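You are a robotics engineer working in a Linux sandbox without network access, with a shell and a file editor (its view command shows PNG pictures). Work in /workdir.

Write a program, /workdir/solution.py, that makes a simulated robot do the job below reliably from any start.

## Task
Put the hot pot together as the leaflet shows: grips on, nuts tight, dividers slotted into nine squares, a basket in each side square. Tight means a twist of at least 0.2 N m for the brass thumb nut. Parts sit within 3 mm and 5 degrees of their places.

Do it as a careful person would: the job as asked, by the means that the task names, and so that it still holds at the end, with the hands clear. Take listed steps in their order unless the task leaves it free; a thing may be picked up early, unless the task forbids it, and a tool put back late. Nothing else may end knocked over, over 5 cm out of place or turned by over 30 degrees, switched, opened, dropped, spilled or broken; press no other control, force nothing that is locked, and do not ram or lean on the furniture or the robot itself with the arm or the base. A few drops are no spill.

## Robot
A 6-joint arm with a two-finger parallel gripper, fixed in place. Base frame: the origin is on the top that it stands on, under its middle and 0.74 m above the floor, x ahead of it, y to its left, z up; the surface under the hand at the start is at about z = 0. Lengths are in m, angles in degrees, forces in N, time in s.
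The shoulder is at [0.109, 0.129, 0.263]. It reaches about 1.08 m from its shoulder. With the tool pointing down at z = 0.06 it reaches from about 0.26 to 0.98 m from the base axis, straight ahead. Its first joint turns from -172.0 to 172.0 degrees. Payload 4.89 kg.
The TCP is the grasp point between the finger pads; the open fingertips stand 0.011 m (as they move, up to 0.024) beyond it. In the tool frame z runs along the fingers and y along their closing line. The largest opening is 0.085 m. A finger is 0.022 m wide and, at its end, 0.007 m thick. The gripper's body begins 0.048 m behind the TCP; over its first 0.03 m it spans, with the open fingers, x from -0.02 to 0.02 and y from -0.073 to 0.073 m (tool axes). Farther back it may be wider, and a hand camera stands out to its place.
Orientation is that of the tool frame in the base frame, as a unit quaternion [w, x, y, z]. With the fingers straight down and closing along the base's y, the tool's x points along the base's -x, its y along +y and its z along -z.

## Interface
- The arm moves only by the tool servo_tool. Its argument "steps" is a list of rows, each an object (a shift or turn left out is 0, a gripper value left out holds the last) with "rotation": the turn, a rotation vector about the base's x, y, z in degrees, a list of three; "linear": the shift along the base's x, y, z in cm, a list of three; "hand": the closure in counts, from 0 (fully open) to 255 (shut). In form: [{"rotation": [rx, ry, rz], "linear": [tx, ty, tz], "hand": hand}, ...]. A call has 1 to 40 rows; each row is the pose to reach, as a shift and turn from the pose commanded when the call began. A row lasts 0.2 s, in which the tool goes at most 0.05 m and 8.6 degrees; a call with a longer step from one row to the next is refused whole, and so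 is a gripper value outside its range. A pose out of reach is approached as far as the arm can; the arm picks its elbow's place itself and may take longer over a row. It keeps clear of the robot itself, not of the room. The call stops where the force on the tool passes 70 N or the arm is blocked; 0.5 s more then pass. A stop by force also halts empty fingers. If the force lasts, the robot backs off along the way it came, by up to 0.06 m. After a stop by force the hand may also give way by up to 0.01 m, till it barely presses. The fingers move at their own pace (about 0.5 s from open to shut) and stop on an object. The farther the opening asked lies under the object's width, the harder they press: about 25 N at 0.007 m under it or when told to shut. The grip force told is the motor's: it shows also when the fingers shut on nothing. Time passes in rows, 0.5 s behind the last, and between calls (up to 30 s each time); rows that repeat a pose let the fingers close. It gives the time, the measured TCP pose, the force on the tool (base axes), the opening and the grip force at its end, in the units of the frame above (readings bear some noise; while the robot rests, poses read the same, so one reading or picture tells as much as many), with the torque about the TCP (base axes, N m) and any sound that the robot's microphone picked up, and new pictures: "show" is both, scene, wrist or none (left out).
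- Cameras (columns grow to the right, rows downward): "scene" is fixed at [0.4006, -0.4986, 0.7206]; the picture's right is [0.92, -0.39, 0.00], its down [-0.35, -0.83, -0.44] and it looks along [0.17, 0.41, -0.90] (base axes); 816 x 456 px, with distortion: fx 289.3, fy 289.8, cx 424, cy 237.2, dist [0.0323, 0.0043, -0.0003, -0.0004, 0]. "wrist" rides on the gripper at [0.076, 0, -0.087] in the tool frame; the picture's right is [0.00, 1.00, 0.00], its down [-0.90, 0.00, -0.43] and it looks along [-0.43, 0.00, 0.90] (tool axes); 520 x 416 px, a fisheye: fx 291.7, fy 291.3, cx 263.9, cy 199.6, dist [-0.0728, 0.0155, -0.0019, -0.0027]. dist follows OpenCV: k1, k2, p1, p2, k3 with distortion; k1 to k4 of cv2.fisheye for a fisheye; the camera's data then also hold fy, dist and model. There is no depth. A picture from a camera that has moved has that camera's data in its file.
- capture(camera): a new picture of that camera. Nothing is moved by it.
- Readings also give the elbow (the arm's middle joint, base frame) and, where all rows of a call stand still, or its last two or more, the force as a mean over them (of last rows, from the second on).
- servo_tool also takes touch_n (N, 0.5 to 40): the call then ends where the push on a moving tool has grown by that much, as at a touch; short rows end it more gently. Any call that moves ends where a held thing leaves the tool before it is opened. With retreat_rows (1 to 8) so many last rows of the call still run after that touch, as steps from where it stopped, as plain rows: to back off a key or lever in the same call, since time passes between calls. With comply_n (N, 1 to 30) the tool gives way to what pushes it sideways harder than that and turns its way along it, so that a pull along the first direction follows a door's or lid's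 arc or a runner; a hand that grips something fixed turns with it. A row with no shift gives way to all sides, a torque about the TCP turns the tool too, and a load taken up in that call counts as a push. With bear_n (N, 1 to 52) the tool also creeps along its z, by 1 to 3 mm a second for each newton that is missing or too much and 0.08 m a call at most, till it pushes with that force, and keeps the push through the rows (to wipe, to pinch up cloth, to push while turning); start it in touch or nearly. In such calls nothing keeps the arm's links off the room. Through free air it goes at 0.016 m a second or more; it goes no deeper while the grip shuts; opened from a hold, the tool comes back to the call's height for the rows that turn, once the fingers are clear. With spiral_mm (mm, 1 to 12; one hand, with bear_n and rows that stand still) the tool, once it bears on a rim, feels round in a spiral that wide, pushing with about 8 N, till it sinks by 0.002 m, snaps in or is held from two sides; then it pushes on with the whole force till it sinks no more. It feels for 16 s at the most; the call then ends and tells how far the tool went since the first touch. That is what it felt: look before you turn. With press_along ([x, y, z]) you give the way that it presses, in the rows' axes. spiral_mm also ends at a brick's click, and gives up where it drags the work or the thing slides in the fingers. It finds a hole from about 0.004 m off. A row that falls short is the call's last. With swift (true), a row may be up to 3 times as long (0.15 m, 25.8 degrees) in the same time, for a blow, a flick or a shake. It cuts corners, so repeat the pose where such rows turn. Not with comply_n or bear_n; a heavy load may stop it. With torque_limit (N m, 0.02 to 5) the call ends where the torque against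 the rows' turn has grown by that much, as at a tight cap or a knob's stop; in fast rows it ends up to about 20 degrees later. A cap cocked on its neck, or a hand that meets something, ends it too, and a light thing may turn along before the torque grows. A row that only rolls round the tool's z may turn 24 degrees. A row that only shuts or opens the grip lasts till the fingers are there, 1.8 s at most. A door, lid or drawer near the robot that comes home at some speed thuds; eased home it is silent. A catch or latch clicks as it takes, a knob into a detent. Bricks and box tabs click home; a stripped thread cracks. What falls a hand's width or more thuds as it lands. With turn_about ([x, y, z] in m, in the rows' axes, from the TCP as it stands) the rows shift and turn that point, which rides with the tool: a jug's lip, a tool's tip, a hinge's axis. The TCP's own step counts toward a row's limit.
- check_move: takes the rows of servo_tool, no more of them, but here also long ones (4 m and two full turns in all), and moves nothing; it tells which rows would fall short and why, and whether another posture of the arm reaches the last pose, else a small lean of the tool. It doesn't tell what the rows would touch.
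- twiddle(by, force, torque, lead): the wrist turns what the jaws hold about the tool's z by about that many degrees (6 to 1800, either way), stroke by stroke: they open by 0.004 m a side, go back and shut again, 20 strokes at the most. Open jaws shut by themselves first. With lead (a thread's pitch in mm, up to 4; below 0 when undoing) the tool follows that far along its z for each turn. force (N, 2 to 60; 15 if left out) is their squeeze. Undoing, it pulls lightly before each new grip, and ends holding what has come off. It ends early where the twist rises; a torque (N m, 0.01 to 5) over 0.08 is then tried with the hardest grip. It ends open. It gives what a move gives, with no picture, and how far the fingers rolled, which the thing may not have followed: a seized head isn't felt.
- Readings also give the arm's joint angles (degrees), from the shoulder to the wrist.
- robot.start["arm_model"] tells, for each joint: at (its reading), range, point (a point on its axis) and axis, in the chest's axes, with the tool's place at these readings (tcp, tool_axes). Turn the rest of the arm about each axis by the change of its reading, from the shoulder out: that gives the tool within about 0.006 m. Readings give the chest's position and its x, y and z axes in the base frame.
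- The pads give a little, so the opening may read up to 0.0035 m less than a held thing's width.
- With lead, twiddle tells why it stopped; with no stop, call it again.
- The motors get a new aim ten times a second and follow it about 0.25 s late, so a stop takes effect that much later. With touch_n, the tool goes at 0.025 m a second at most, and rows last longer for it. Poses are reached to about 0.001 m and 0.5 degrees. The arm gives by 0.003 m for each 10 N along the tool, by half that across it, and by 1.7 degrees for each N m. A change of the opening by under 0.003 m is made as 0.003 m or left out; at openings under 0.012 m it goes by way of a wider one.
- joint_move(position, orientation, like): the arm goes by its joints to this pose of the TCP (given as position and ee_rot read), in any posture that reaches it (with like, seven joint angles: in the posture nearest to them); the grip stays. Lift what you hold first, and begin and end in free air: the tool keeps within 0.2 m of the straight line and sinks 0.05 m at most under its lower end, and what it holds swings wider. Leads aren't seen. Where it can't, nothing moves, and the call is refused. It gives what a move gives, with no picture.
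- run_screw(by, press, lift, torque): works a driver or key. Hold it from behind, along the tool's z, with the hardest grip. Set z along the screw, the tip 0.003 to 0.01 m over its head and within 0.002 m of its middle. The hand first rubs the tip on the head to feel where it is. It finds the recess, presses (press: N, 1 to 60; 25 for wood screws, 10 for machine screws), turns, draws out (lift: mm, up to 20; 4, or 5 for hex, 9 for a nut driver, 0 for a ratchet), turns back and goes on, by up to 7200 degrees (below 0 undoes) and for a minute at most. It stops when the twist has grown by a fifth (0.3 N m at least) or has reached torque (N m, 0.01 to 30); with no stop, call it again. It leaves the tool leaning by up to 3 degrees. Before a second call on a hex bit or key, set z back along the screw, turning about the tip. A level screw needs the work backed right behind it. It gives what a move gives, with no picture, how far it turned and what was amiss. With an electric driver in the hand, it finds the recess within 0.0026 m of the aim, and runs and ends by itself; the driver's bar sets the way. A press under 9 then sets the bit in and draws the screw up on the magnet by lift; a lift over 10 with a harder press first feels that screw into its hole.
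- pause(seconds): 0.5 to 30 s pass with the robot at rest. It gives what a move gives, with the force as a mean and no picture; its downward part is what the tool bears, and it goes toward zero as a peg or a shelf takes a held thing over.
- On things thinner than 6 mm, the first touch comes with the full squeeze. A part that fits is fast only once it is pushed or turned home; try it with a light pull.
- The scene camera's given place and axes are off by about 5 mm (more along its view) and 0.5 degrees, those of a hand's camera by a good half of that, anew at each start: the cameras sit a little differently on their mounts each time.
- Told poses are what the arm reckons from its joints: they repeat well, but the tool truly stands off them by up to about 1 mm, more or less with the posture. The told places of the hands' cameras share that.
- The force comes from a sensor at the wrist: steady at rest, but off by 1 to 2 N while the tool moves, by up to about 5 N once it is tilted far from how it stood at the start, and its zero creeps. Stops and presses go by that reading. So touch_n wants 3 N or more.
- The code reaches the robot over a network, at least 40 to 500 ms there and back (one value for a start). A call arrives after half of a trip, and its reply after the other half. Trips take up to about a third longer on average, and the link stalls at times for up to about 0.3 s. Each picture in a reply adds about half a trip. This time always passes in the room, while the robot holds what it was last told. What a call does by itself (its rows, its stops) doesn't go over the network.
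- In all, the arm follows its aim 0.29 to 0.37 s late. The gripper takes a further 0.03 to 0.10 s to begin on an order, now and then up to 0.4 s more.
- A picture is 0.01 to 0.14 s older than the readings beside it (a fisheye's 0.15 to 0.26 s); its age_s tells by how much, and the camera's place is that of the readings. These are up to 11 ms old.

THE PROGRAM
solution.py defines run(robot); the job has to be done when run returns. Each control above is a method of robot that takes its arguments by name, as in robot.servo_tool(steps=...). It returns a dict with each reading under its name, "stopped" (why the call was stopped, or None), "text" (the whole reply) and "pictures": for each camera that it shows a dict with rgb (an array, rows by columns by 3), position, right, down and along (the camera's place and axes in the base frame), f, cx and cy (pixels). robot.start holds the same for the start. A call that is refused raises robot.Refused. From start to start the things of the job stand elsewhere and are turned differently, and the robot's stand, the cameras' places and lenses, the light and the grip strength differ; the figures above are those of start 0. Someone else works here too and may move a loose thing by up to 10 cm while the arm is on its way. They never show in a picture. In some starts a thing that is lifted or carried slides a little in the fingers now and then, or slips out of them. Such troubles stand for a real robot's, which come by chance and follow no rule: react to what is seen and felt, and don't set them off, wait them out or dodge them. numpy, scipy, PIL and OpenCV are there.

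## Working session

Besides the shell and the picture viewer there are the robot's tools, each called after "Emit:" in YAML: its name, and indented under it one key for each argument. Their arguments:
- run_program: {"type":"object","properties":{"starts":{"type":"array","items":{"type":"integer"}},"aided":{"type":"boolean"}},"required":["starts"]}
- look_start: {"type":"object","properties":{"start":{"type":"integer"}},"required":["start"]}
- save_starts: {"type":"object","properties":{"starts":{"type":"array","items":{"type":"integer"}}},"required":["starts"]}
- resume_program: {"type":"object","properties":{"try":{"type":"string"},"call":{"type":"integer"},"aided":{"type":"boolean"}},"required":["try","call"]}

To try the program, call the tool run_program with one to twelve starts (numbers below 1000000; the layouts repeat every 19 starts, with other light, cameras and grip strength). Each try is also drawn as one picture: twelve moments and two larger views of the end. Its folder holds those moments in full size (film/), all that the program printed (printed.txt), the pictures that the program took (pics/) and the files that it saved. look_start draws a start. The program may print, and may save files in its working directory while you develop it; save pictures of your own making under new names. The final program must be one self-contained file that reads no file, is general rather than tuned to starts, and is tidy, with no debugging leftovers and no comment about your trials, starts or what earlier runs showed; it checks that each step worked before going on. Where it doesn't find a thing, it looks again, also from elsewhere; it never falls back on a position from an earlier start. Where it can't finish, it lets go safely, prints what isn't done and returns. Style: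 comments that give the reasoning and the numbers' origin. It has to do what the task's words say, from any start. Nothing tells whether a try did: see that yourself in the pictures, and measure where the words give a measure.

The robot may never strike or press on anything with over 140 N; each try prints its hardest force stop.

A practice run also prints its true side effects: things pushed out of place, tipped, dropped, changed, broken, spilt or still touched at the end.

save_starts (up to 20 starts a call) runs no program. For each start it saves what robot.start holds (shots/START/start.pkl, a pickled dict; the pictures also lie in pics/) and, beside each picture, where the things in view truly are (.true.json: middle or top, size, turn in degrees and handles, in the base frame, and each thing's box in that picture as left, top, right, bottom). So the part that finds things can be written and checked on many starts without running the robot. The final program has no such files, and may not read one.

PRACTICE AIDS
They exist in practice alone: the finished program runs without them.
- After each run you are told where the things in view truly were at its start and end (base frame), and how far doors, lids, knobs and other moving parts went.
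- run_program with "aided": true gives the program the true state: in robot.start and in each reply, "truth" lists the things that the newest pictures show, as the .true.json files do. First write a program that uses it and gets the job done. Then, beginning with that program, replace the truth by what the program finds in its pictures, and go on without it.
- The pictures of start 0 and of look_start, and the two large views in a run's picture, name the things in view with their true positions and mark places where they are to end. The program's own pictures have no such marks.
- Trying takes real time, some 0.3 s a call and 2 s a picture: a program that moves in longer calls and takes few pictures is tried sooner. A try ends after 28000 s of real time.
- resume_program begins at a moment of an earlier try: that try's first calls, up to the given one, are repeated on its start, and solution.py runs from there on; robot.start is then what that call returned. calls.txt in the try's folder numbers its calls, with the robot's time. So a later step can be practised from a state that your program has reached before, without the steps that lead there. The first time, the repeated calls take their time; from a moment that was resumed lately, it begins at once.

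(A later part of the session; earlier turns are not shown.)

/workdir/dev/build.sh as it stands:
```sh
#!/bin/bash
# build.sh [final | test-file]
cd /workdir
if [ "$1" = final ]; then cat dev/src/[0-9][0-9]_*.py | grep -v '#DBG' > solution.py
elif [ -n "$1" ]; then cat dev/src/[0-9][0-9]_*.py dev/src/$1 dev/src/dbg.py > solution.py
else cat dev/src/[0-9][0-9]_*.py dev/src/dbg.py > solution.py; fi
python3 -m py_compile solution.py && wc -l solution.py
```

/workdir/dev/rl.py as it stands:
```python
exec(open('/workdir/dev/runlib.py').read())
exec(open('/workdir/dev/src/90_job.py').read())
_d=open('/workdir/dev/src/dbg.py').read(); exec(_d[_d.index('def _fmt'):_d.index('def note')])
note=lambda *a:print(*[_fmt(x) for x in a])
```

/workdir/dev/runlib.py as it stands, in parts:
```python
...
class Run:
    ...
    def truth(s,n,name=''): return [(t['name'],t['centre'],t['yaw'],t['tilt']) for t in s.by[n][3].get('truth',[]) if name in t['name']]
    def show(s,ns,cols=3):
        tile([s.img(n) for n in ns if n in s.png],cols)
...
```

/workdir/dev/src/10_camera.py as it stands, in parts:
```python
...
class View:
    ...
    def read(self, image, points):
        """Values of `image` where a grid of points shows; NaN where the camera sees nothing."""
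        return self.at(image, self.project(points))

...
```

Emit:
run_program:
  starts: [10,11,12,13,14,15]
  aided: true

```text
start 10: the program ran to its end; ended at 1516 s after 662 calls; force stops 0; side effects: none; picture: runs/045_start10/film.png
truly, at the start (base frame, m): hot pot middle [0.564, -0.165, 0.042], turned -117.0 degrees; divider middle [0.327, 0.089, 0.039], turned 83.0 degrees; divider middle [0.366, 0.085, 0.039], turned 83.0 degrees; divider middle [0.406, 0.08, 0.039], turned 83.0 degrees; divider middle [0.446, 0.075, 0.039], turned 83.0 degrees; dipping basket middle [0.598, -0.507, 0.055], turned -2.0 degrees; dipping basket middle [0.762, -0.635, 0.055], turned -25.0 degrees; dipping basket middle [0.921, -0.305, 0.055], turned 56.0 degrees; dipping basket middle [0.731, -0.294, 0.055], turned -20.0 degrees; wooden grip middle [0.82, -0.244, 0.007], turned -172.0 degrees; wooden grip middle [0.714, -0.439, 0.007], turned 34.0 degrees; brass thumb nut middle [1.004, -0.384, 0.007], turned -78.0 degrees; brass thumb nut middle [0.843, -0.343, 0.007], turned -155.0 degrees
truly, at the end (base frame, m): hot pot middle [0.564, -0.165, 0.042], turned -117.0 degrees; divider middle [0.532, -0.148, 0.033], turned 63.0 degrees; divider middle [0.596, -0.181, 0.033], turned 63.0 degrees; divider middle [0.581, -0.132, 0.033], turned -27.0 degrees; divider middle [0.547, -0.196, 0.033], turned 153.0 degrees; dipping basket middle [0.598, -0.099, 0.059], turned 140.0 degrees; dipping basket middle [0.63, -0.199, 0.059], turned 64.0 degrees; dipping basket middle [0.532, -0.23, 0.059], turned 127.0 degrees; dipping basket middle [0.498, -0.131, 0.059], turned 81.0 degrees; wooden grip middle [0.82, -0.244, 0.007], turned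 -172.0 degrees; wooden grip middle [0.714, -0.439, 0.007], turned 34.0 degrees; brass thumb nut middle [1.004, -0.384, 0.007], turned -78.0 degrees; brass thumb nut middle [0.843, -0.343, 0.007], turned -155.0 degrees; leaflet middle [0.882, -0.034, 0.133], turned -46.0 degrees; divider rack middle [0.386, 0.082, 0.014], turned -7.0 degrees
RESULT basket ok call 174 steps 6 setbacks 1 time 258
RESULT basket ok call 304 steps 4 setbacks 0 time 193
RESULT basket ok call 405 steps 5 setbacks 0 time 268
RESULT basket ok call 542 steps 5 setbacks 0 time 283

start 11: the program ran to its end; ended at 1537 s after 657 calls; force stops 0; side effects: none; picture: runs/045_start11/film.png
truly, at the start (base frame, m): hot pot middle [0.561, -0.169, 0.042], turned 59.0 degrees; divider middle [0.328, 0.05, 0.039], turned 53.0 degrees; divider middle [0.36, 0.026, 0.039], turned 53.0 degrees; divider middle [0.392, 0.002, 0.039], turned 53.0 degrees; divider middle [0.424, -0.022, 0.039], turned 53.0 degrees; dipping basket middle [0.718, -0.611, 0.055], turned -124.0 degrees; dipping basket middle [0.793, -0.442, 0.055], turned 141.0 degrees; dipping basket middle [0.81, -0.301, 0.055], turned -34.0 degrees; dipping basket middle [0.588, -0.446, 0.055], turned -49.0 degrees; wooden grip middle [0.981, -0.302, 0.007], turned -32.0 degrees; wooden grip middle [0.871, -0.363, 0.007], turned 175.0 degrees; brass thumb nut middle [0.866, -0.465, 0.007], turned 89.0 degrees; brass thumb nut middle [0.648, -0.347, 0.007], turned 48.0 degrees
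truly, at the end (base frame, m): hot pot middle [0.563, -0.176, 0.042], turned 63.0 degrees; divider middle [0.53, -0.16, 0.033], turned 63.0 degrees; divider middle [0.595, -0.191, 0.033], turned 63.0 degrees; divider middle [0.546, -0.207, 0.033], turned -27.0 degrees; divider middle [0.579, -0.144, 0.033], turned 154.0 degrees; dipping basket middle [0.628, -0.209, 0.059], turned 155.0 degrees; dipping basket middle [0.529, -0.241, 0.059], turned 23.0 degrees; dipping basket middle [0.596, -0.11, 0.059], turned -17.0 degrees; dipping basket middle [0.498, -0.143, 0.059], turned -93.0 degrees; wooden grip middle [0.981, -0.302, 0.007], turned -32.0 degrees; wooden grip middle [0.871, -0.363, 0.007], turned 175.0 degrees; brass thumb nut middle [0.866, -0.465, 0.007], turned 89.0 degrees; brass thumb nut middle [0.648, -0.347, 0.007], turned 48.0 degrees; leaflet middle [0.82, -0.005, 0.133], turned -46.0 degrees; divider rack middle [0.377, 0.013, 0.014], turned -37.0 degrees
RESULT basket ok call 288 steps 4 setbacks 0 time 197
RESULT basket ok call 463 steps 4 setbacks 0 time 206
RESULT basket ok call 571 steps 4 setbacks 0 time 209

start 12: the program ran to its end; ended at 1294 s after 543 calls; force stops 0; side effects: dip basket was dropped, not set down; dip basket was dropped, not set down; dip basket was dropped, not set down; picture: runs/045_start12/film.png
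truly, at the start (base frame, m): 
truly, at the end (base frame, m): hot pot middle [0.297, -0.411, 0.042], turned 16.0 degrees; divider middle [0.287, -0.376, 0.033], turned 16.0 degrees; divider middle [0.307, -0.446, 0.033], turned 16.0 degrees; divider middle [0.263, -0.42, 0.033], turned -74.0 degrees; divider middle [0.332, -0.401, 0.033], turned 105.0 degrees; dipping basket middle [0.368, -0.391, 0.059], turned 38.0 degrees; dipping basket middle [0.277, -0.342, 0.059], turned 74.0 degrees; dipping basket middle [0.317, -0.483, 0.059], turned -172.0 degrees; dipping basket middle [0.227, -0.431, 0.059], turned -130.0 degrees; wooden grip middle [0.434, -0.768, 0.007], turned -135.0 degrees; wooden grip middle [0.335, -0.791, 0.007], turned -130.0 degrees; brass thumb nut middle [0.172, -0.788, 0.007], turned -76.0 degrees; brass thumb nut middle [0.215, -0.87, 0.007], turned 108.0 degrees; leaflet middle [0.611, -0.457, 0.133], turned -92.0 degrees; divider rack middle [0.362, -0.146, 0.014], turned -87.0 degrees
RESULT basket ok call 174 steps 3 setbacks 0 time 117
RESULT basket ok call 244 steps 4 setbacks 0 time 213
RESULT basket ok call 351 steps 4 setbacks 0 time 205
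RESULT basket ok call 457 steps 4 setbacks 0 time 214

start 13: the program ran to its end; ended at 1429 s after 577 calls; force stops 0; side effects: none; picture: runs/045_start13/film.png
truly, at the start (base frame, m): hot pot middle [0.309, -0.487, 0.042], turned -175.0 degrees; divider middle [0.261, -0.105, 0.039], turned 24.0 degrees; divider middle [0.277, -0.142, 0.039], turned 24.0 degrees; divider middle [0.294, -0.178, 0.039], turned 24.0 degrees; divider middle [0.31, -0.215, 0.039], turned 24.0 degrees; dipping basket middle [0.287, -0.782, 0.055], turned 91.0 degrees; dipping basket middle [0.149, -0.704, 0.055], turned -44.0 degrees; dipping basket middle [0.297, -0.683, 0.055], turned 116.0 degrees; dipping basket middle [0.388, -0.908, 0.055], turned -175.0 degrees; wooden grip middle [0.195, -0.841, 0.007], turned 37.0 degrees; wooden grip middle [0.492, -0.836, 0.007], turned -4.0 degrees; brass thumb nut middle [0.484, -0.716, 0.007], turned 93.0 degrees; brass thumb nut middle [0.39, -0.679, 0.007], turned 154.0 degrees
truly, at the end (base frame, m): hot pot middle [0.308, -0.482, 0.042], turned -172.0 degrees; divider middle [0.303, -0.447, 0.033], turned 8.0 degrees; divider middle [0.313, -0.517, 0.033], turned 8.0 degrees; divider middle [0.273, -0.487, 0.033], turned -82.0 degrees; divider middle [0.343, -0.477, 0.033], turned 98.0 degrees; dipping basket middle [0.382, -0.47, 0.059], turned 113.0 degrees; dipping basket middle [0.297, -0.408, 0.059], turned -6.0 degrees; dipping basket middle [0.236, -0.492, 0.059], turned -169.0 degrees; dipping basket middle [0.318, -0.554, 0.059], turned 69.0 degrees; wooden grip middle [0.195, -0.841, 0.007], turned 37.0 degrees; wooden grip middle [0.492, -0.836, 0.007], turned -4.0 degrees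; brass thumb nut middle [0.484, -0.716, 0.007], turned 93.0 degrees; brass thumb nut middle [0.39, -0.679, 0.007], turned 154.0 degrees; leaflet middle [0.612, -0.395, 0.133], turned -87.0 degrees; divider rack middle [0.285, -0.16, 0.014], turned -66.0 degrees
RESULT basket ok call 179 steps 4 setbacks 0 time 212
RESULT basket ok call 281 steps 3 setbacks 0 time 121
RESULT basket ok call 352 steps 4 setbacks 0 time 236
RESULT basket ok call 461 steps 5 setbacks 0 time 295

start 14: the program ran to its end; ended at 1646 s after 597 calls; force stops 0; side effects: dip basket was dropped, not set down; dip basket was dropped, not set down; picture: runs/045_start14/film.png
truly, at the start (base frame, m): hot pot middle [0.606, 0.189, 0.042], turned -136.0 degrees; divider middle [0.805, 0.515, 0.039], turned -21.0 degrees; divider middle [0.791, 0.477, 0.039], turned -21.0 degrees; divider middle [0.777, 0.44, 0.039], turned -21.0 degrees; divider middle [0.762, 0.402, 0.039], turned -21.0 degrees; dipping basket middle [0.467, 0.33, 0.055], turned -132.0 degrees; dipping basket middle [0.551, -0.178, 0.055], turned 119.0 degrees; dipping basket middle [0.558, -0.074, 0.055], turned 42.0 degrees; dipping basket middle [0.311, -0.12, 0.055], turned 56.0 degrees; wooden grip middle [0.267, -0.236, 0.007], turned -122.0 degrees; wooden grip middle [0.406, 0.012, 0.007], turned -141.0 degrees; brass thumb nut middle [0.258, 0.155, 0.007], turned 161.0 degrees; brass thumb nut middle [0.488, 0.023, 0.007], turned 99.0 degrees; leaflet middle [0.812, 0.052, 0.133], turned -136.0 degrees
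truly, at the end (base frame, m): hot pot middle [0.606, 0.189, 0.042], turned -136.0 degrees; divider middle [0.581, 0.215, 0.033], turned -136.0 degrees; divider middle [0.631, 0.163, 0.033], turned -136.0 degrees; divider middle [0.581, 0.164, 0.033], turned -46.0 degrees; divider middle [0.632, 0.214, 0.033], turned -46.0 degrees; dipping basket middle [0.659, 0.24, 0.059], turned -147.0 degrees; dipping basket middle [0.554, 0.241, 0.059], turned 162.0 degrees; dipping basket middle [0.657, 0.135, 0.059], turned 157.0 degrees; dipping basket middle [0.554, 0.137, 0.059], turned 86.0 degrees; wooden grip middle [0.267, -0.236, 0.007], turned -122.0 degrees; wooden grip middle [0.401, 0.011, 0.007], turned -144.0 degrees; brass thumb nut middle [0.258, 0.155, 0.007], turned 161.0 degrees; brass thumb nut middle [0.488, 0.023, 0.007], turned 99.0 degrees; leaflet middle [0.813, 0.052, 0.133], turned -135.0 degrees; divider rack middle [0.784, 0.459, 0.014], turned -111.0 degrees
RESULT basket ok call 191 steps 3 setbacks 0 time 130
RESULT basket ok call 257 steps 5 setbacks 0 time 336
RESULT basket ok call 399 steps 4 setbacks 0 time 247
RESULT basket ok call 508 steps 4 setbacks 0 time 258

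start 15: the program ran to its end; ended at 1706 s after 703 calls; force stops 0; side effects: dip basket was dropped, not set down; dip basket was dropped, not set down; dip basket was dropped, not set down; picture: runs/045_start15/film.png
truly, at the start (base frame, m): 
truly, at the end (base frame, m): hot pot middle [0.329, -0.442, 0.042], turned -89.0 degrees; divider middle [0.292, -0.442, 0.033], turned -89.0 degrees; divider middle [0.364, -0.441, 0.033], turned -89.0 degrees; divider middle [0.329, -0.478, 0.033], turned 1.0 degrees; divider middle [0.328, -0.405, 0.033], turned 1.0 degrees; dipping basket middle [0.327, -0.368, 0.059], turned -26.0 degrees; dipping basket middle [0.401, -0.442, 0.059], turned -42.0 degrees; dipping basket middle [0.256, -0.443, 0.059], turned -85.0 degrees; dipping basket middle [0.33, -0.516, 0.059], turned -51.0 degrees; wooden grip middle [0.524, -0.782, 0.007], turned 126.0 degrees; wooden grip middle [0.428, -0.927, 0.007], turned -35.0 degrees; brass thumb nut middle [0.06, -0.732, 0.007], turned 98.0 degrees; brass thumb nut middle [0.203, -0.858, 0.007], turned -128.0 degrees; leaflet middle [0.6, -0.448, 0.133], turned -92.0 degrees; divider rack middle [0.33, -0.125, 0.014], turned -89.0 degrees
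RESULT basket ok call 214 steps 8 setbacks 1 time 422
RESULT basket ok call 404 steps 5 setbacks 0 time 284
RESULT basket ok call 541 steps 3 setbacks 0 time 144
RESULT basket ok call 616 steps 4 setbacks 0 time 220
```

```bash
cd /workdir/dev; for s in 10 11 12 13 14 15; do echo "== $s"; grep -E "TROUBLE|INJECTED|located|stage|dragged|set down|SOUND|STOP.*(70|block)" ../runs/045_start$s/log.txt | grep -v "slipped out" | cut -c1-130; done
```

```text
== 10
[173 392.1]   SOUND (heard: thud)
[174 393.8] INJECTED [ 0.632  -0.2505  0.2416]
[195 444.0] located basket[623.8,-345.2,30.6 yaw -16.87 tilt 0.1,-57.3] 91.96
[195 444.0] stage 0 1146 6
[219 505.9] located basket[605.3,-399.4,27.9 yaw -17.88 tilt 0.0,-57.3] 90.06
[219 505.9] stage 0 1319 7
[237 551.0] set down [  0.53  -0.45   0.11 -19.21  60.1    0.6 ] -0.2942
[254 590.7] located basket[512.2,-453.9,-1.0 yaw -269.99 tilt -1.8,-0.6] 1.931
[304 692.9] INJECTED [ 0.5944 -0.1891  0.2423]
[325 742.2] located basket[729.0,-284.4,28.1 yaw -122.43 tilt -0.0,57.3] 90.43
[325 742.2] stage 0 412 6
[342 786.2] set down [ 0.57 -0.48  0.11 40.4  59.84  0.32] -0.2942
[359 825.1] located basket[556.5,-488.7,-1.2 yaw -0.01 tilt 1.0,-1.3] 1.684
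[404 920.2]   SOUND (heard: thud)
[405 921.7] INJECTED [ 0.92   -0.3051  0.2145]
[424 964.5] located basket[965.0,-307.8,29.8 yaw -91.56 tilt -0.0,57.3] 91.29
[424 964.5] stage 1 114 6
[441 1006.0] set down [  0.59  -0.46   0.04 -19.71  44.58  -0.12] -5.646
[458 1045.5] located basket[510.6,-428.1,31.5 yaw -107.47 tilt -0.1,57.3] 92.28
[458 1045.5] stage 0 1326 6
[475 1088.9] set down [   0.57   -0.46    0.11 -120.27  -60.08    0.27] -0.2942
[492 1128.3] located basket[566.0,-470.2,-1.1 yaw 15.01 tilt -0.3,-2.3] 2.31
[541 1230.2]   SOUND (heard: thud)
[542 1232.7] INJECTED [ 0.7513 -0.487   0.2414]
[563 1283.1] located basket[774.5,-562.7,29.9 yaw -148.07 tilt 0.0,57.3] 91.43
[563 1283.1] stage 1 327 6
[580 1323.4] set down [  0.58  -0.5    0.04 -80.19  29.71  -0.33] 1.569
[597 1363.0] located basket[568.4,-409.8,31.0 yaw -167.53 tilt -0.1,57.2] 92.96
[597 1363.0] stage 0 1084 6
[617 1419.6] set down [   0.57   -0.47    0.11 -179.92  -60.41    0.08] -0.1942
[633 1453.5] located basket[562.8,-479.3,-1.0 yaw -194.52 tilt -1.2,1.8] 2.199
== 11
[118 291.4] TROUBLE the divider does not go into its place
[124 306.0] set down [  0.45   0.32   0.05 119.89 -19.98  -0.02] -4.82
[173 423.1] TROUBLE the divider does not go into its place
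[179 437.6] set down [  0.45   0.32   0.05 120.22 -25.     0.11] -2.975
[288 687.9] INJECTED [ 0.6048 -0.1492  0.241 ]
[309 737.2] located basket[608.5,-228.8,29.3 yaw -210.65 tilt -2.0,48.3] 57.6
[309 737.2] stage 0 620 6
[327 781.9] set down [  0.42  -0.42   0.11 -39.74  44.96   0.26] 4.225
[344 822.4] located basket[424.5,-421.9,-0.6 yaw -0.01 tilt 0.8,-1.2] 1.428
[413 975.5] located basket[419.6,-419.7,-1.0 yaw 44.68 tilt -0.8,-1.9] 2.08
[462 1080.7]   SOUND (heard: thud)
[463 1082.4] INJECTED [ 0.5284 -0.2415  0.1927]
[485 1138.4] located basket[525.6,-240.4,4.8 yaw 60.03 tilt -2.0,-1.9] 2.786
[487 1143.1] stage 0 1547 6
[506 1191.3] set down [   0.43   -0.43    0.12 -139.87   -0.24   -0.33] 4.314
[522 1225.3] located basket[436.2,-428.7,-1.0 yaw -210.02 tilt -1.7,1.1] 2.013
[571 1328.3] INJECTED [ 0.7164 -0.6098  0.2151]
[593 1387.5] located basket[680.4,-612.1,30.2 yaw -17.52 tilt 5.5,-57.0] 91.6
[593 1387.5] stage 0 1083 6
[611 1433.8] set down [   0.53   -0.51    0.11 -119.26  -60.13   -0.97] -1.194
[628 1474.4] located basket[526.1,-525.2,-1.3 yaw 15.00 tilt 0.1,-1.2] 1.243
== 12
[173 415.8]   SOUND (heard: thud)
[174 417.6] INJECTED [ 0.2606 -0.5962  0.243 ]
[195 471.0] located basket[150.0,-688.8,-1.5 yaw -255.00 tilt -0.0,0.0] 0.009724
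[244 575.2] INJECTED [ 0.432  -0.6305  0.2147]
[266 633.9] located basket[399.2,-641.9,31.1 yaw -72.42 tilt -0.1,-57.2] 92.36
[266 633.9] stage 0 1057 6
[285 689.2] set down [  0.4   -0.6    0.11 159.72 -59.94   0.13] 0.8058
[301 724.1] located basket[401.8,-601.1,-1.5 yaw 0.00 tilt -0.5,-0.7] 0.8233
[351 829.7] INJECTED [ 0.2737 -0.4875  0.2417]
[373 887.1] located basket[341.8,-655.4,26.5 yaw 3.86 tilt -0.0,57.3] 89.33
[373 887.1] stage 0 556 6
[390 930.9] set down [ 0.4  -0.6   0.11  0.72 60.26  0.55] -0.5942
[407 971.8] located basket[381.7,-607.6,-1.4 yaw 44.54 tilt -1.1,-0.4] 1.193
[456 1077.6]   SOUND (heard: thud)
[457 1079.2] INJECTED [ 0.3567 -0.6229  0.2408]
[478 1132.1] located basket[391.7,-668.1,28.9 yaw -28.27 tilt 0.0,57.3] 90.8
[478 1132.1] stage 0 900 6
[497 1184.8] set down [  0.61  -0.1    0.1   79.85 -59.92   0.24] -1.794
[514 1227.6] located basket[608.1,-89.9,-0.7 yaw -210.00 tilt 0.4,0.6] 0.7018
== 13
[179 443.6] INJECTED [ 0.3819 -0.4809  0.2081]
[200 495.7] located basket[392.7,-504.1,29.5 yaw 18.11 tilt 1.6,-49.3] 59.41
[200 495.7] stage 0 365 6
[217 539.2] set down [   0.55   -0.05    0.11 -120.    -45.33    0.19] 0.5253
[233 577.7] located basket[561.7,-33.9,-0.7 yaw 15.01 tilt -1.3,-0.5] 1.37
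[281 691.9] INJECTED [ 0.2981 -0.6831  0.2151]
[302 744.7] located basket[292.6,-691.5,-1.2 yaw 89.59 tilt -1.0,0.7] 1.172
[352 856.3] INJECTED [ 0.245  -0.5252  0.242 ]
[374 916.1] located basket[251.2,-675.3,28.1 yaw -14.58 tilt -0.0,-57.3] 90.61
[374 916.1] stage 0 754 6
[394 975.4] set down [   0.55   -0.06    0.11 -139.94  -59.97   -0.17] -0.5942
[410 1013.3] located basket[544.3,-69.4,-0.9 yaw -270.00 tilt 0.1,0.2] 0.2314
[461 1134.2] INJECTED [ 0.3863 -0.9034  0.213 ]
[477 1173.5] located basket[422.8,-951.3,29.9 yaw -146.82 tilt 0.1,57.3] 91.73
[477 1173.5] stage 1 79 6
[495 1219.6] set down [ 0.17 -0.69  0.04  0.49 45.03  0.57] 2.424
[512 1260.5] located basket[151.2,-691.2,29.7 yaw -89.98 tilt 0.0,57.3] 91.42
[512 1260.5] stage 0 1141 6
[531 1316.1] set down [  0.56  -0.05   0.11  79.82 -60.19   0.08] -0.2942
[548 1359.4] located basket[562.6,-34.5,-0.8 yaw -209.99 tilt 0.6,1.7] 1.783
== 14
[190 529.1]   SOUND (heard: thud)
[191 530.9] INJECTED [0.583  0.0608 0.2421]
[212 589.8] located basket[535.2,10.4,-0.4 yaw 29.99 tilt -0.9,0.7] 1.179
[257 702.7] INJECTED [0.5721 0.1719 0.2416]
[279 767.7] located basket[611.0,50.7,34.3 yaw -13.70 tilt -0.1,-57.2] 93.87
[279 767.7] stage 1 25 6
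[298 822.1] set down [ 0.4   0.33  0.05 39.86 14.94 -0.08] 6.499
[315 866.8] located basket[392.2,311.9,27.6 yaw -226.41 tilt 0.0,57.3] 89.66
[315 866.8] stage 0 1257 6
[332 917.7] set down [  0.41   0.42   0.11 -40.51  60.52  -0.49] -1.494
[349 964.2] located basket[397.4,431.8,-0.8 yaw -0.00 tilt -0.3,0.4] 0.5161
[399 1089.2] INJECTED [0.5537 0.1381 0.241 ]
[421 1151.7] located basket[549.4,164.9,49.6 yaw 19.28 tilt 4.0,53.5] 69.47
[421 1151.7] stage 0 298 6
[439 1205.4]   STOP servo_tool stopped in row 14: touch (0.5341 -0.1709 0.1061) (-1.9 -1 2.7) 0.0161
[439 1205.4] set down [   0.53   -0.17    0.11 -100.22  -59.66    0.53] -2.194
[456 1252.4] located basket[533.5,-165.7,-0.6 yaw -0.01 tilt -1.9,0.7] 2.067
[507 1385.6]   SOUND (heard: thud)
[508 1387.6] INJECTED [0.637  0.0229 0.2422]
[530 1454.4] located basket[451.7,-77.8,27.3 yaw 15.26 tilt 0.0,-57.3] 89.63
[530 1454.4] stage 0 815 6
[549 1514.8] set down [  0.54  -0.15   0.1  -99.9   59.87   0.19] -1.132
[566 1561.3] located basket[537.7,-142.7,-1.0 yaw -255.35 tilt 0.8,1.0] 1.348
== 15
[164 395.1] located divider[336.9,-143.8,9.7 yaw -178.70 tilt 0.0,0.9] 0.9186
[214 507.5] INJECTED [ 0.3297 -0.3675  0.2097]
[235 557.4] located basket[332.8,-417.0,28.8 yaw -0.49 tilt -1.6,48.2] 57.34
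[235 557.4] stage 0 696 6
[253 602.7] set down [  0.58  -0.08   0.11  79.9  -44.96   0.23] 1.925
[270 644.2] located basket[576.4,-94.9,-0.5 yaw 15.00 tilt -1.7,0.2] 1.742
[290 686.2]   SOUND (heard: thud)
[311 739.0] located basket[167.5,-528.6,29.0 yaw -163.80 tilt 0.0,57.3] 90.61
[311 739.0] stage 0 544 6
[333 803.8] set down [  0.62   0.03   0.1  100.07 -59.86  -0.08] -1.894
[354 865.6] located basket[617.5,28.4,-0.2 yaw 89.99 tilt -1.2,0.7] 1.401
[404 973.8] INJECTED [ 0.4629 -0.3172  0.2419]
[426 1029.6] located basket[424.7,-220.3,28.3 yaw -45.16 tilt 0.0,-57.3] 90.19
[426 1029.6] stage 1 293 6
[439 1063.8] set down [   0.57   -0.11    0.04 -119.97   29.8    -0.18] 1.069
[456 1106.3] located basket[608.8,-32.3,31.1 yaw -30.13 tilt 0.0,-57.2] 92.8
[456 1106.3] stage 0 866 6
[475 1160.1] set down [   0.57   -0.09    0.11 -160.2   -60.2    -0.16] -0.4942
[491 1194.9] located basket[556.9,-96.0,-0.4 yaw 59.98 tilt -1.7,1.2] 2.082
[540 1299.1]   SOUND (heard: thud)
[541 1300.9] INJECTED [ 0.5228 -0.27    0.2421]
[567 1378.4] located basket[540.9,-196.9,0.2 yaw -209.96 tilt 1.6,3.0] 3.465
[615 1484.5]   SOUND (heard: thud)
[616 1486.0] INJECTED [ 0.3631 -0.6296  0.2417]
[638 1543.4] located basket[363.6,-732.7,31.5 yaw -125.77 tilt -0.3,57.3] 92.04
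[638 1543.4] stage 0 619 3
[657 1600.3] set down [  0.58  -0.07   0.04  80.3  -59.99  -0.4 ] -0.8644
[674 1642.0] located basket[578.0,-82.1,-0.5 yaw 15.00 tilt -1.5,-0.2] 1.518
```

```bash
cd /workdir; printf 'def run(robot):\n    pass\n' > solution.py; grep -nE "^ *(266|301|373|407|478|514)\b" runs/045_start12/calls.txt | cut -c1-100; head -3 runs/045_start12/calls.txt | cut -c1-100
```

```text
266:266 633.9 s servo_tool
301:301 724.1 s servo_tool
373:373 887.1 s servo_tool
407:407 971.8 s servo_tool
478:478 1132.1 s servo_tool
514:514 1227.6 s servo_tool
1 1.9 s servo_tool
2 3.4 s servo_tool
3 3.5 s capture
```

Emit:
resume_program:
  try: "045_start12"
  call: 266

```text
start 12: the program ran to its end; ended at 634 s after 0 calls; force stops 0; side effects: none; picture: runs/046_start12/film.png
truly, at the start (base frame, m): 
truly, at the end (base frame, m): hot pot middle [0.297, -0.411, 0.042], turned 16.0 degrees; divider middle [0.287, -0.376, 0.033], turned 16.0 degrees; divider middle [0.307, -0.446, 0.033], turned 16.0 degrees; divider middle [0.263, -0.42, 0.033], turned -74.0 degrees; divider middle [0.332, -0.401, 0.033], turned 105.0 degrees; dipping basket middle [0.368, -0.391, 0.059], turned 38.0 degrees; dipping basket middle [0.149, -0.689, 0.055], turned 44.0 degrees; dipping basket middle [0.415, -0.909, 0.055], turned 44.0 degrees; dipping basket middle [0.347, -0.661, 0.027], turned 110.0 degrees; wooden grip middle [0.434, -0.768, 0.007], turned -135.0 degrees; wooden grip middle [0.335, -0.791, 0.007], turned -130.0 degrees; brass thumb nut middle [0.172, -0.788, 0.007], turned -76.0 degrees; brass thumb nut middle [0.215, -0.87, 0.007], turned 108.0 degrees; leaflet middle [0.611, -0.457, 0.133], turned -92.0 degrees
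```

Emit:
resume_program:
  try: "045_start12"
  call: 301

```text
start 12: the program ran to its end; ended at 724 s after 0 calls; force stops 0; side effects: none; picture: runs/047_start12/film.png
truly, at the start (base frame, m): 
truly, at the end (base frame, m): hot pot middle [0.297, -0.411, 0.042], turned 16.0 degrees; divider middle [0.287, -0.376, 0.033], turned 16.0 degrees; divider middle [0.307, -0.446, 0.033], turned 16.0 degrees; divider middle [0.263, -0.42, 0.033], turned -74.0 degrees; divider middle [0.332, -0.401, 0.033], turned 105.0 degrees; dipping basket middle [0.368, -0.391, 0.059], turned 38.0 degrees; dipping basket middle [0.149, -0.689, 0.055], turned 44.0 degrees; dipping basket middle [0.415, -0.909, 0.055], turned 44.0 degrees; dipping basket middle [0.398, -0.598, 0.055], turned 174.0 degrees; wooden grip middle [0.434, -0.768, 0.007], turned -135.0 degrees; wooden grip middle [0.335, -0.791, 0.007], turned -130.0 degrees; brass thumb nut middle [0.172, -0.788, 0.007], turned -76.0 degrees; brass thumb nut middle [0.215, -0.87, 0.007], turned 108.0 degrees; leaflet middle [0.611, -0.457, 0.133], turned -92.0 degrees
```

Emit:
resume_program:
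  try: "045_start12"
  call: 478

```text
start 12: the program ran to its end; ended at 1134 s after 0 calls; force stops 0; side effects: dip basket was dropped, not set down; dip basket was dropped, not set down; dip basket was dropped, not set down; picture: runs/048_start12/film.png
truly, at the start (base frame, m): 
truly, at the end (base frame, m): hot pot middle [0.297, -0.411, 0.042], turned 16.0 degrees; divider middle [0.287, -0.376, 0.033], turned 16.0 degrees; divider middle [0.307, -0.446, 0.033], turned 16.0 degrees; divider middle [0.263, -0.42, 0.033], turned -74.0 degrees; divider middle [0.332, -0.401, 0.033], turned 105.0 degrees; dipping basket middle [0.368, -0.391, 0.059], turned 38.0 degrees; dipping basket middle [0.278, -0.342, 0.059], turned 75.0 degrees; dipping basket middle [0.484, -0.7, 0.027], turned 149.0 degrees; dipping basket middle [0.304, -0.677, 0.027], turned 180.0 degrees; wooden grip middle [0.434, -0.768, 0.007], turned -135.0 degrees; wooden grip middle [0.335, -0.791, 0.007], turned -130.0 degrees; brass thumb nut middle [0.172, -0.788, 0.007], turned -76.0 degrees; brass thumb nut middle [0.215, -0.87, 0.007], turned 108.0 degrees; leaflet middle [0.611, -0.457, 0.133], turned -92.0 degrees; divider rack middle [0.362, -0.146, 0.014], turned -87.0 degrees
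```

Emit:
resume_program:
  try: "045_start12"
  call: 345

```text
start 12: the program ran to its end; ended at 820 s after 0 calls; force stops 0; side effects: none; picture: runs/049_start12/film.png
truly, at the start (base frame, m): 
truly, at the end (base frame, m): hot pot middle [0.297, -0.411, 0.042], turned 16.0 degrees; divider middle [0.287, -0.376, 0.033], turned 16.0 degrees; divider middle [0.307, -0.446, 0.033], turned 16.0 degrees; divider middle [0.263, -0.42, 0.033], turned -74.0 degrees; divider middle [0.332, -0.401, 0.033], turned 105.0 degrees; dipping basket middle [0.278, -0.342, 0.059], turned 75.0 degrees; dipping basket middle [0.415, -0.909, 0.055], turned 44.0 degrees; dipping basket middle [0.398, -0.598, 0.055], turned 174.0 degrees; wooden grip middle [0.434, -0.768, 0.007], turned -135.0 degrees; wooden grip middle [0.335, -0.791, 0.007], turned -130.0 degrees; brass thumb nut middle [0.172, -0.788, 0.007], turned -76.0 degrees; brass thumb nut middle [0.215, -0.87, 0.007], turned 108.0 degrees; leaflet middle [0.611, -0.457, 0.133], turned -92.0 degrees
```

Emit:
resume_program:
  try: "045_start12"
  call: 373

```text
start 12: the program ran to its end; ended at 888 s after 0 calls; force stops 0; side effects: none; picture: runs/050_start12/film.png
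truly, at the start (base frame, m): 
truly, at the end (base frame, m): hot pot middle [0.297, -0.411, 0.042], turned 16.0 degrees; divider middle [0.287, -0.376, 0.033], turned 16.0 degrees; divider middle [0.263, -0.42, 0.033], turned -74.0 degrees; divider middle [0.332, -0.401, 0.033], turned 105.0 degrees; dipping basket middle [0.278, -0.342, 0.059], turned 75.0 degrees; dipping basket middle [0.415, -0.909, 0.055], turned 44.0 degrees; dipping basket middle [0.349, -0.672, 0.027], turned -171.0 degrees; wooden grip middle [0.434, -0.768, 0.007], turned -135.0 degrees; wooden grip middle [0.335, -0.791, 0.007], turned -130.0 degrees; brass thumb nut middle [0.172, -0.788, 0.007], turned -76.0 degrees; brass thumb nut middle [0.215, -0.87, 0.007], turned 108.0 degrees; leaflet middle [0.611, -0.457, 0.133], turned -92.0 degrees
```

Emit:
resume_program:
  try: "045_start12"
  call: 454

```text
start 12: the program ran to its end; ended at 1075 s after 0 calls; force stops 0; side effects: dip basket is still touched; picture: runs/051_start12/film.png
truly, at the start (base frame, m): 
truly, at the end (base frame, m): hot pot middle [0.297, -0.411, 0.042], turned 16.0 degrees; divider middle [0.287, -0.376, 0.033], turned 16.0 degrees; divider middle [0.307, -0.446, 0.033], turned 16.0 degrees; divider middle [0.263, -0.42, 0.033], turned -74.0 degrees; divider middle [0.332, -0.401, 0.033], turned 105.0 degrees; dipping basket middle [0.368, -0.391, 0.059], turned 38.0 degrees; dipping basket middle [0.278, -0.342, 0.059], turned 75.0 degrees; dipping basket middle [0.415, -0.908, 0.055], turned 44.0 degrees; dipping basket middle [0.349, -0.672, 0.027], turned -171.0 degrees; wooden grip middle [0.434, -0.768, 0.007], turned -135.0 degrees; wooden grip middle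 [0.335, -0.791, 0.007], turned -130.0 degrees
```

```bash
cd /workdir/dev; ./build.sh; awk -F'[][ ]' '$2>60 && $2<215' ../runs/045_start11/log.txt | grep -v spot | cut -c1-170
```

```text
2580 solution.py
[66 155.0] pot pot with two grips[559.7,-170.0,0.1 yaw 58.68 tilt 0.0,0.0] 1 [0.5    0.2766 0.0722]
[69 160.3] rack rack[374.4,13.4,0.0 yaw 53.00 tilt 0.0,0.0]
[69 160.3] divider divider[424.4,-21.9,10.0 yaw 53.00 tilt 0.0,0.0] 0.8926
[69 160.3] divider divider[392.2,1.9,10.0 yaw 53.00 tilt 0.0,0.0] 0.7898
[69 160.3] divider divider[360.6,26.1,10.0 yaw 53.00 tilt 0.0,0.0] 0.8429
[69 160.3] dip (0.1684 0.103)
[69 160.3] dip (0.07619 0.007381)
[69 160.3] dip (0.6865 0.6947)
[73 173.6] hover -1.875 0.9746
[73 173.6] dip (0.6616)
[79 185.3] shut 0.002 0.002 21.7 [  0.36   0.03   0.07  52.96 -20.25   0.08] (2.1 0.6 -0.3)
[79 185.3] grasp divider[360.6,26.1,10.0 yaw 53.00 tilt 0.0,0.0] 0 -20
[82 191.8] pot pot with two grips[559.1,-170.4,0.2 yaw 58.99 tilt 0.0,0.0] 0.9737 [-0.6499 -0.42    0.1895]
[87 201.6]   STOP servo_tool stopped in row 14: touch (0.5926 -0.1849 0.1181) (2.4 0.9 -1.7) 0.002
[87 201.6] lowered 56.38 (2.4 0.9 -1.7)
[88 203.4]   STOP servo_tool stopped in row 6: touch (0.5924 -0.1843 0.1125) (3.2 0.1 -1.3) 0.002
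[88 203.4] lowered 50.78 (3.2 0.1 -1.3)
[89 206.6]   STOP servo_tool stopped in row 13: touch (0.5926 -0.1847 0.0923) (2.7 1.2 0.6) 0.002
[89 206.6] lowered 30.58 (2.7 1.2 0.6)
[92 211.9] pot pot with two grips[559.4,-170.3,0.0 yaw 58.63 tilt 0.0,0.0] 1 [0.3168 0.0959 0.0113]
[94 215.5] pot pot with two grips[559.1,-170.3,0.2 yaw 58.94 tilt 0.0,0.0] 0.9649 [-0.2287 -0.0181  0.1779]
[99 227.6]   STOP servo_tool stopped in row 26: touch (0.5931 -0.1843 0.0921) (3.1 1.3 0.2) 0.002
[99 227.6] lowered 30.38 (3.1 1.3 0.2)
[100 228.9]   STOP servo_tool stopped in row 3: touch (0.5931 -0.1843 0.0921) (2.4 0.9 0.5) 0.002
[100 228.9] lowered 30.38 (2.4 0.9 0.5)
[101 243.8]   STOP servo_tool stopped in row 5: it sank and bears again, or is held from two sides (0.5883 -0.1857 0.0594) (2.1 0.6 1.2) 0.002
[101 243.8] spiral [-4.51 -1.03 -2.32] [ 3.36 -7.16  0.28]
[103 246.8]   STOP servo_tool stopped in row 4: touch (0.5884 -0.1859 0.0594) (1.4 0.6 0.6) 0.002
[103 246.8] lowered -2.32 (1.4 0.6 0.6)
[103 246.8] aside 9.368
[106 252.0] pot pot with two grips[560.4,-172.7,0.1 yaw 58.95 tilt 0.0,0.0] 1 [ 1.29 -2.38  0.05]
[108 255.6] pot pot with two grips[560.1,-173.1,0.3 yaw 59.23 tilt 0.0,0.0] 0.9737 [-0.341  -0.3964  0.2508]
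[113 267.0]   STOP servo_tool stopped in row 22: touch (0.5944 -0.1857 0.0994) (2.2 0.6 0.8) 0.002
[113 267.0] lowered 37.68 (2.2 0.6 0.8)
[114 268.2]   STOP servo_tool stopped in row 3: touch (0.5943 -0.1857 0.0993) (2.1 0.6 0.8) 0.002
[114 268.2] lowered 37.58 (2.1 0.6 0.8)
[115 286.4]   STOP servo_tool stopped in row 5: it sank and bears again, or is held from two sides (0.589 -0.1876 0.0578) (2 1.3 2.1) 0.002
[115 286.4] spiral [-4.83 -0.32 -3.92] [ 1.66 -7.17  0.5 ]
[117 289.4]   STOP servo_tool stopped in row 3: touch (0.5892 -0.1882 0.0574) (1.4 1 0.7) 0.002
[117 289.4] lowered -4.32 (1.4 1 0.7)
[117 289.4] aside 6.927
[118 291.4] TROUBLE the divider does not go into its place
[118 291.4] == divider True None
[124 306.0]   STOP servo_tool stopped in row 15: touch (0.4486 0.3218 0.0529) (1.9 0.8 1.1) 0.002
[124 306.0] lowered -4.82 (1.9 0.8 1.1)
[124 306.0] set down [  0.45   0.32   0.05 119.89 -19.98  -0.02] -4.82
[133 319.5] shut 0.002 0.002 20.6 [  0.45   0.32   0.06 119.94 -24.67  -0.01] (1.7 1.6 0.4)
[133 319.5] grasp divider[450.1,317.5,0.0 yaw -240.11 tilt 0.0,0.0] 0 -25
[134 320.7] anew -1.375 0.9573
[135 322.7] == divider False None
[137 328.2] pot pot with two grips[560.4,-175.6,0.2 yaw 59.28 tilt 0.0,0.0] 0.9189 [ 0.3  -2.49  0.23]
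[142 339.0]   STOP servo_tool stopped in row 19: touch (0.594 -0.1881 0.1062) (2.2 1.5 -1.5) 0.002
[142 339.0] lowered 45.22 (2.2 1.5 -1.5)
[143 341.1]   STOP servo_tool stopped in row 7: touch (0.5951 -0.187 0.0966) (2.3 1 -1.5) 0.002
[143 341.1] lowered 35.62 (2.3 1 -1.5)
[144 342.4]   STOP servo_tool stopped in row 3: touch (0.5951 -0.187 0.0963) (3.1 1.8 -0.9) 0.002
[144 342.4] lowered 35.32 (3.1 1.8 -0.9)
[147 347.8] pot pot with two grips[561.0,-175.1,0.1 yaw 60.95 tilt 0.0,0.0] 1 [0.6224 0.5477 0.0911]
[149 351.6] pot pot with two grips[560.6,-175.7,0.1 yaw 61.29 tilt 0.0,0.0] 0.9821 [-0.3672 -0.6692  0.1148]
[154 362.6]   STOP servo_tool stopped in row 20: touch (0.5958 -0.186 0.1032) (2.9 1.6 0.5) 0.002
[154 362.6] lowered 42.22 (2.9 1.6 0.5)
[155 363.8]   STOP servo_tool stopped in row 3: touch (0.5958 -0.186 0.1032) (3.1 1.5 0.4) 0.002
[155 363.8] lowered 42.22 (3.1 1.5 0.4)
[156 376.1]   STOP servo_tool stopped in row 5: it sank and bears again, or is held from two sides (0.5931 -0.1901 0.0606) (2.1 0 1.2) 0.002
[156 376.1] spiral [-2.59 -2.86 -0.38] [ 2.4  -6.08 -0.03]
[158 379.1]   STOP servo_tool stopped in row 4: touch (0.5932 -0.1904 0.0606) (2 0.4 0.4) 0.002
[158 379.1] lowered -0.3752 (2 0.4 0.4)
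[158 379.1] aside 5.175
[161 384.5] pot pot with two grips[562.7,-177.3,0.1 yaw 60.81 tilt 0.0,0.0] 1 [ 2.06 -1.54  0.09]
[163 388.3] pot pot with two grips[562.3,-177.8,0.1 yaw 61.12 tilt 0.0,0.0] 0.982 [-0.4261 -0.504   0.1165]
[168 400.0]   STOP servo_tool stopped in row 24: touch (0.5966 -0.189 0.0946) (2.5 0.9 0.7) 0.002
[168 400.0] lowered 33.62 (2.5 0.9 0.7)
[169 401.3]   STOP servo_tool stopped in row 3: touch (0.5966 -0.189 0.0946) (2.8 0.6 0.8) 0.002
[169 401.3] lowered 33.62 (2.8 0.6 0.8)
[170 418.6] spiral [-3.09  2.09 31.62] [ 0.1436  0.3213 -0.6574]
[172 421.4]   STOP servo_tool stopped in row 3: touch (0.5942 -0.1872 0.0927) (0.4 -2.3 0.9) 0.002
[172 421.4] lowered 31.72 (0.4 -2.3 0.9)
[173 423.1] TROUBLE the divider does not go into its place
[173 423.1] == divider True None
[179 437.6]   STOP servo_tool stopped in row 14: touch (0.4502 0.3177 0.054) (2 1.4 1.7) 0.002
[179 437.6] lowered -2.975 (2 1.4 1.7)
[179 437.6] set down [  0.45   0.32   0.05 120.22 -25.     0.11] -2.975
[188 451.1] shut 0.002 0.002 21.6 [  0.45   0.32   0.06 120.19 -24.87   0.06] (1.5 0.9 0.8)
[188 451.1] grasp divider[452.6,312.0,0.0 yaw -239.73 tilt 0.0,0.0] 0 -25
[189 452.4] anew 0.375 0.9483
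[190 454.5] == divider False None
[192 459.9] pot pot with two grips[560.8,-176.9,0.1 yaw 62.44 tilt 0.0,0.0] 0.973 [-1.4827  0.8313  0.1446]
[194 470.0]   STOP servo_tool stopped in row 39: touch (0.5958 -0.1886 0.0619) (2.5 0.6 1.1) 0.002
[194 470.0] lowered 0.1133 (2.5 0.6 1.1)
[194 470.0] aside 0.2032
[199 482.2]   STOP servo_tool stopped in row 21: touch (0.5969 -0.1944 0.0857) (0.1 -0.2 2.1) 0
[199 482.2] lowered -0.2396 (0.1 -0.2 2.1)
[200 483.9] == divider False None
[206 497.5] pot pot with two grips[561.4,-176.6,0.2 yaw 62.26 tilt 0.0,0.0] 1 [0.5937 0.3513 0.2045]
[209 502.9] rack rack[376.5,14.1,0.0 yaw 53.00 tilt 0.0,0.0]
[209 502.9] divider divider[424.3,-22.8,10.0 yaw 53.00 tilt 0.0,0.0] 0.869
[209 502.9] divider divider[392.3,1.6,10.0 yaw 53.00 tilt 0.0,0.0] 0.8031
[209 502.9] dip (0.1164 0.08872)
[209 502.9] dip (0.02404 0.02827)
[212 510.4] hover 0.375 0.9664
[212 510.4] dip (-0.002786)
```

```bash
cd /workdir/dev; python3 - <<'E'
exec(open('rl.py').read())
r=Run('045_start11')
for n in (66,69,73,82,92,94,106,108,134,137,147,149,161,163,189,192,206):
    print(n,r.by[n][3]['position'],[t for t in r.truth(n) if t[0]=='hot pot' or (t[0]=='divider' and (t[1][0]>0.5 or t[1][2]>0.045 or n<75))])
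r.show([82,94,108,137,149,192],3)
E
```

```text
66 [0.5549, -0.1765, 0.2238] [('hot pot', [0.561, -0.169, 0.042], 59.0, 0), ('divider', [0.53, -0.15, 0.033], 59.0, 0), ('divider', [0.36, 0.026, 0.039], 53.0, 0), ('divider', [0.392, 0.002, 0.039], 53.0, 180), ('divider', [0.424, -0.022, 0.039], 53.0, 180)]
69 [0.3397, -0.0341, 0.2489] [('hot pot', [0.561, -0.169, 0.042], 59.0, 0), ('divider', [0.53, -0.15, 0.033], 59.0, 0), ('divider', [0.36, 0.026, 0.039], 53.0, 0), ('divider', [0.392, 0.002, 0.039], 53.0, 180), ('divider', [0.424, -0.022, 0.039], 53.0, 180)]
73 [0.3637, 0.0308, 0.137] [('hot pot', [0.561, -0.169, 0.042], 59.0, 0), ('divider', [0.53, -0.15, 0.033], 59.0, 0), ('divider', [0.36, 0.026, 0.039], 53.0, 0), ('divider', [0.392, 0.002, 0.039], 53.0, 180), ('divider', [0.424, -0.022, 0.039], 53.0, 180)]
82 [0.5939, -0.1849, 0.1453] [('hot pot', [0.561, -0.169, 0.042], 59.0, 0), ('divider', [0.53, -0.15, 0.033], 59.0, 0), ('divider', [0.591, -0.189, 0.117], 59.0, 0)]
92 [0.5641, -0.1623, 0.2241] [('hot pot', [0.561, -0.169, 0.042], 59.0, 0), ('divider', [0.53, -0.15, 0.033], 59.0, 0), ('divider', [0.566, -0.16, 0.195], 59.0, 1)]
94 [0.5926, -0.1853, 0.1454] [('hot pot', [0.561, -0.169, 0.042], 59.0, 0), ('divider', [0.53, -0.15, 0.033], 59.0, 0), ('divider', [0.589, -0.191, 0.118], 59.0, 20)]
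106 [0.5651, -0.162, 0.2243] [('hot pot', [0.561, -0.172, 0.042], 59.0, 0), ('divider', [0.53, -0.153, 0.033], 59.0, 0), ('divider', [0.567, -0.158, 0.198], 59.0, 13)]
108 [0.5937, -0.1879, 0.1448] [('hot pot', [0.561, -0.172, 0.042], 59.0, 0), ('divider', [0.53, -0.153, 0.033], 59.0, 0), ('divider', [0.591, -0.192, 0.119], 59.0, 7)]
134 [0.4485, 0.3217, 0.057] [('hot pot', [0.562, -0.175, 0.042], 61.0, 0), ('divider', [0.53, -0.157, 0.033], 61.0, 0)]
137 [0.5943, -0.186, 0.1445] [('hot pot', [0.562, -0.175, 0.042], 61.0, 0), ('divider', [0.53, -0.157, 0.033], 61.0, 0), ('divider', [0.592, -0.19, 0.117], 60.0, 1)]
147 [0.5655, -0.1672, 0.2248] [('hot pot', [0.562, -0.175, 0.042], 61.0, 0), ('divider', [0.53, -0.157, 0.033], 61.0, 0), ('divider', [0.569, -0.161, 0.196], 60.0, 18)]
149 [0.5958, -0.1868, 0.1443] [('hot pot', [0.562, -0.175, 0.042], 61.0, 0), ('divider', [0.53, -0.157, 0.033], 61.0, 0), ('divider', [0.593, -0.191, 0.116], 61.0, 7)]
161 [0.5659, -0.1675, 0.2242] [('hot pot', [0.564, -0.177, 0.042], 61.0, 0), ('divider', [0.532, -0.159, 0.033], 61.0, 0), ('divider', [0.569, -0.161, 0.197], 62.0, 19)]
163 [0.5974, -0.1887, 0.1445] [('hot pot', [0.564, -0.177, 0.042], 61.0, 0), ('divider', [0.532, -0.159, 0.033], 61.0, 0), ('divider', [0.595, -0.193, 0.118], 61.0, 6)]
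189 [0.451, 0.3178, 0.0578] [('hot pot', [0.562, -0.176, 0.042], 63.0, 0), ('divider', [0.53, -0.159, 0.033], 63.0, 0)]
192 [0.5969, -0.1896, 0.1458] [('hot pot', [0.562, -0.176, 0.042], 63.0, 0), ('divider', [0.53, -0.159, 0.033], 63.0, 0), ('divider', [0.595, -0.193, 0.117], 61.0, 0)]
206 [0.557, -0.1839, 0.2242] [('hot pot', [0.562, -0.176, 0.042], 63.0, 0), ('divider', [0.53, -0.159, 0.033], 63.0, 0), ('divider', [0.594, -0.192, 0.033], 63.0, 0)]
```

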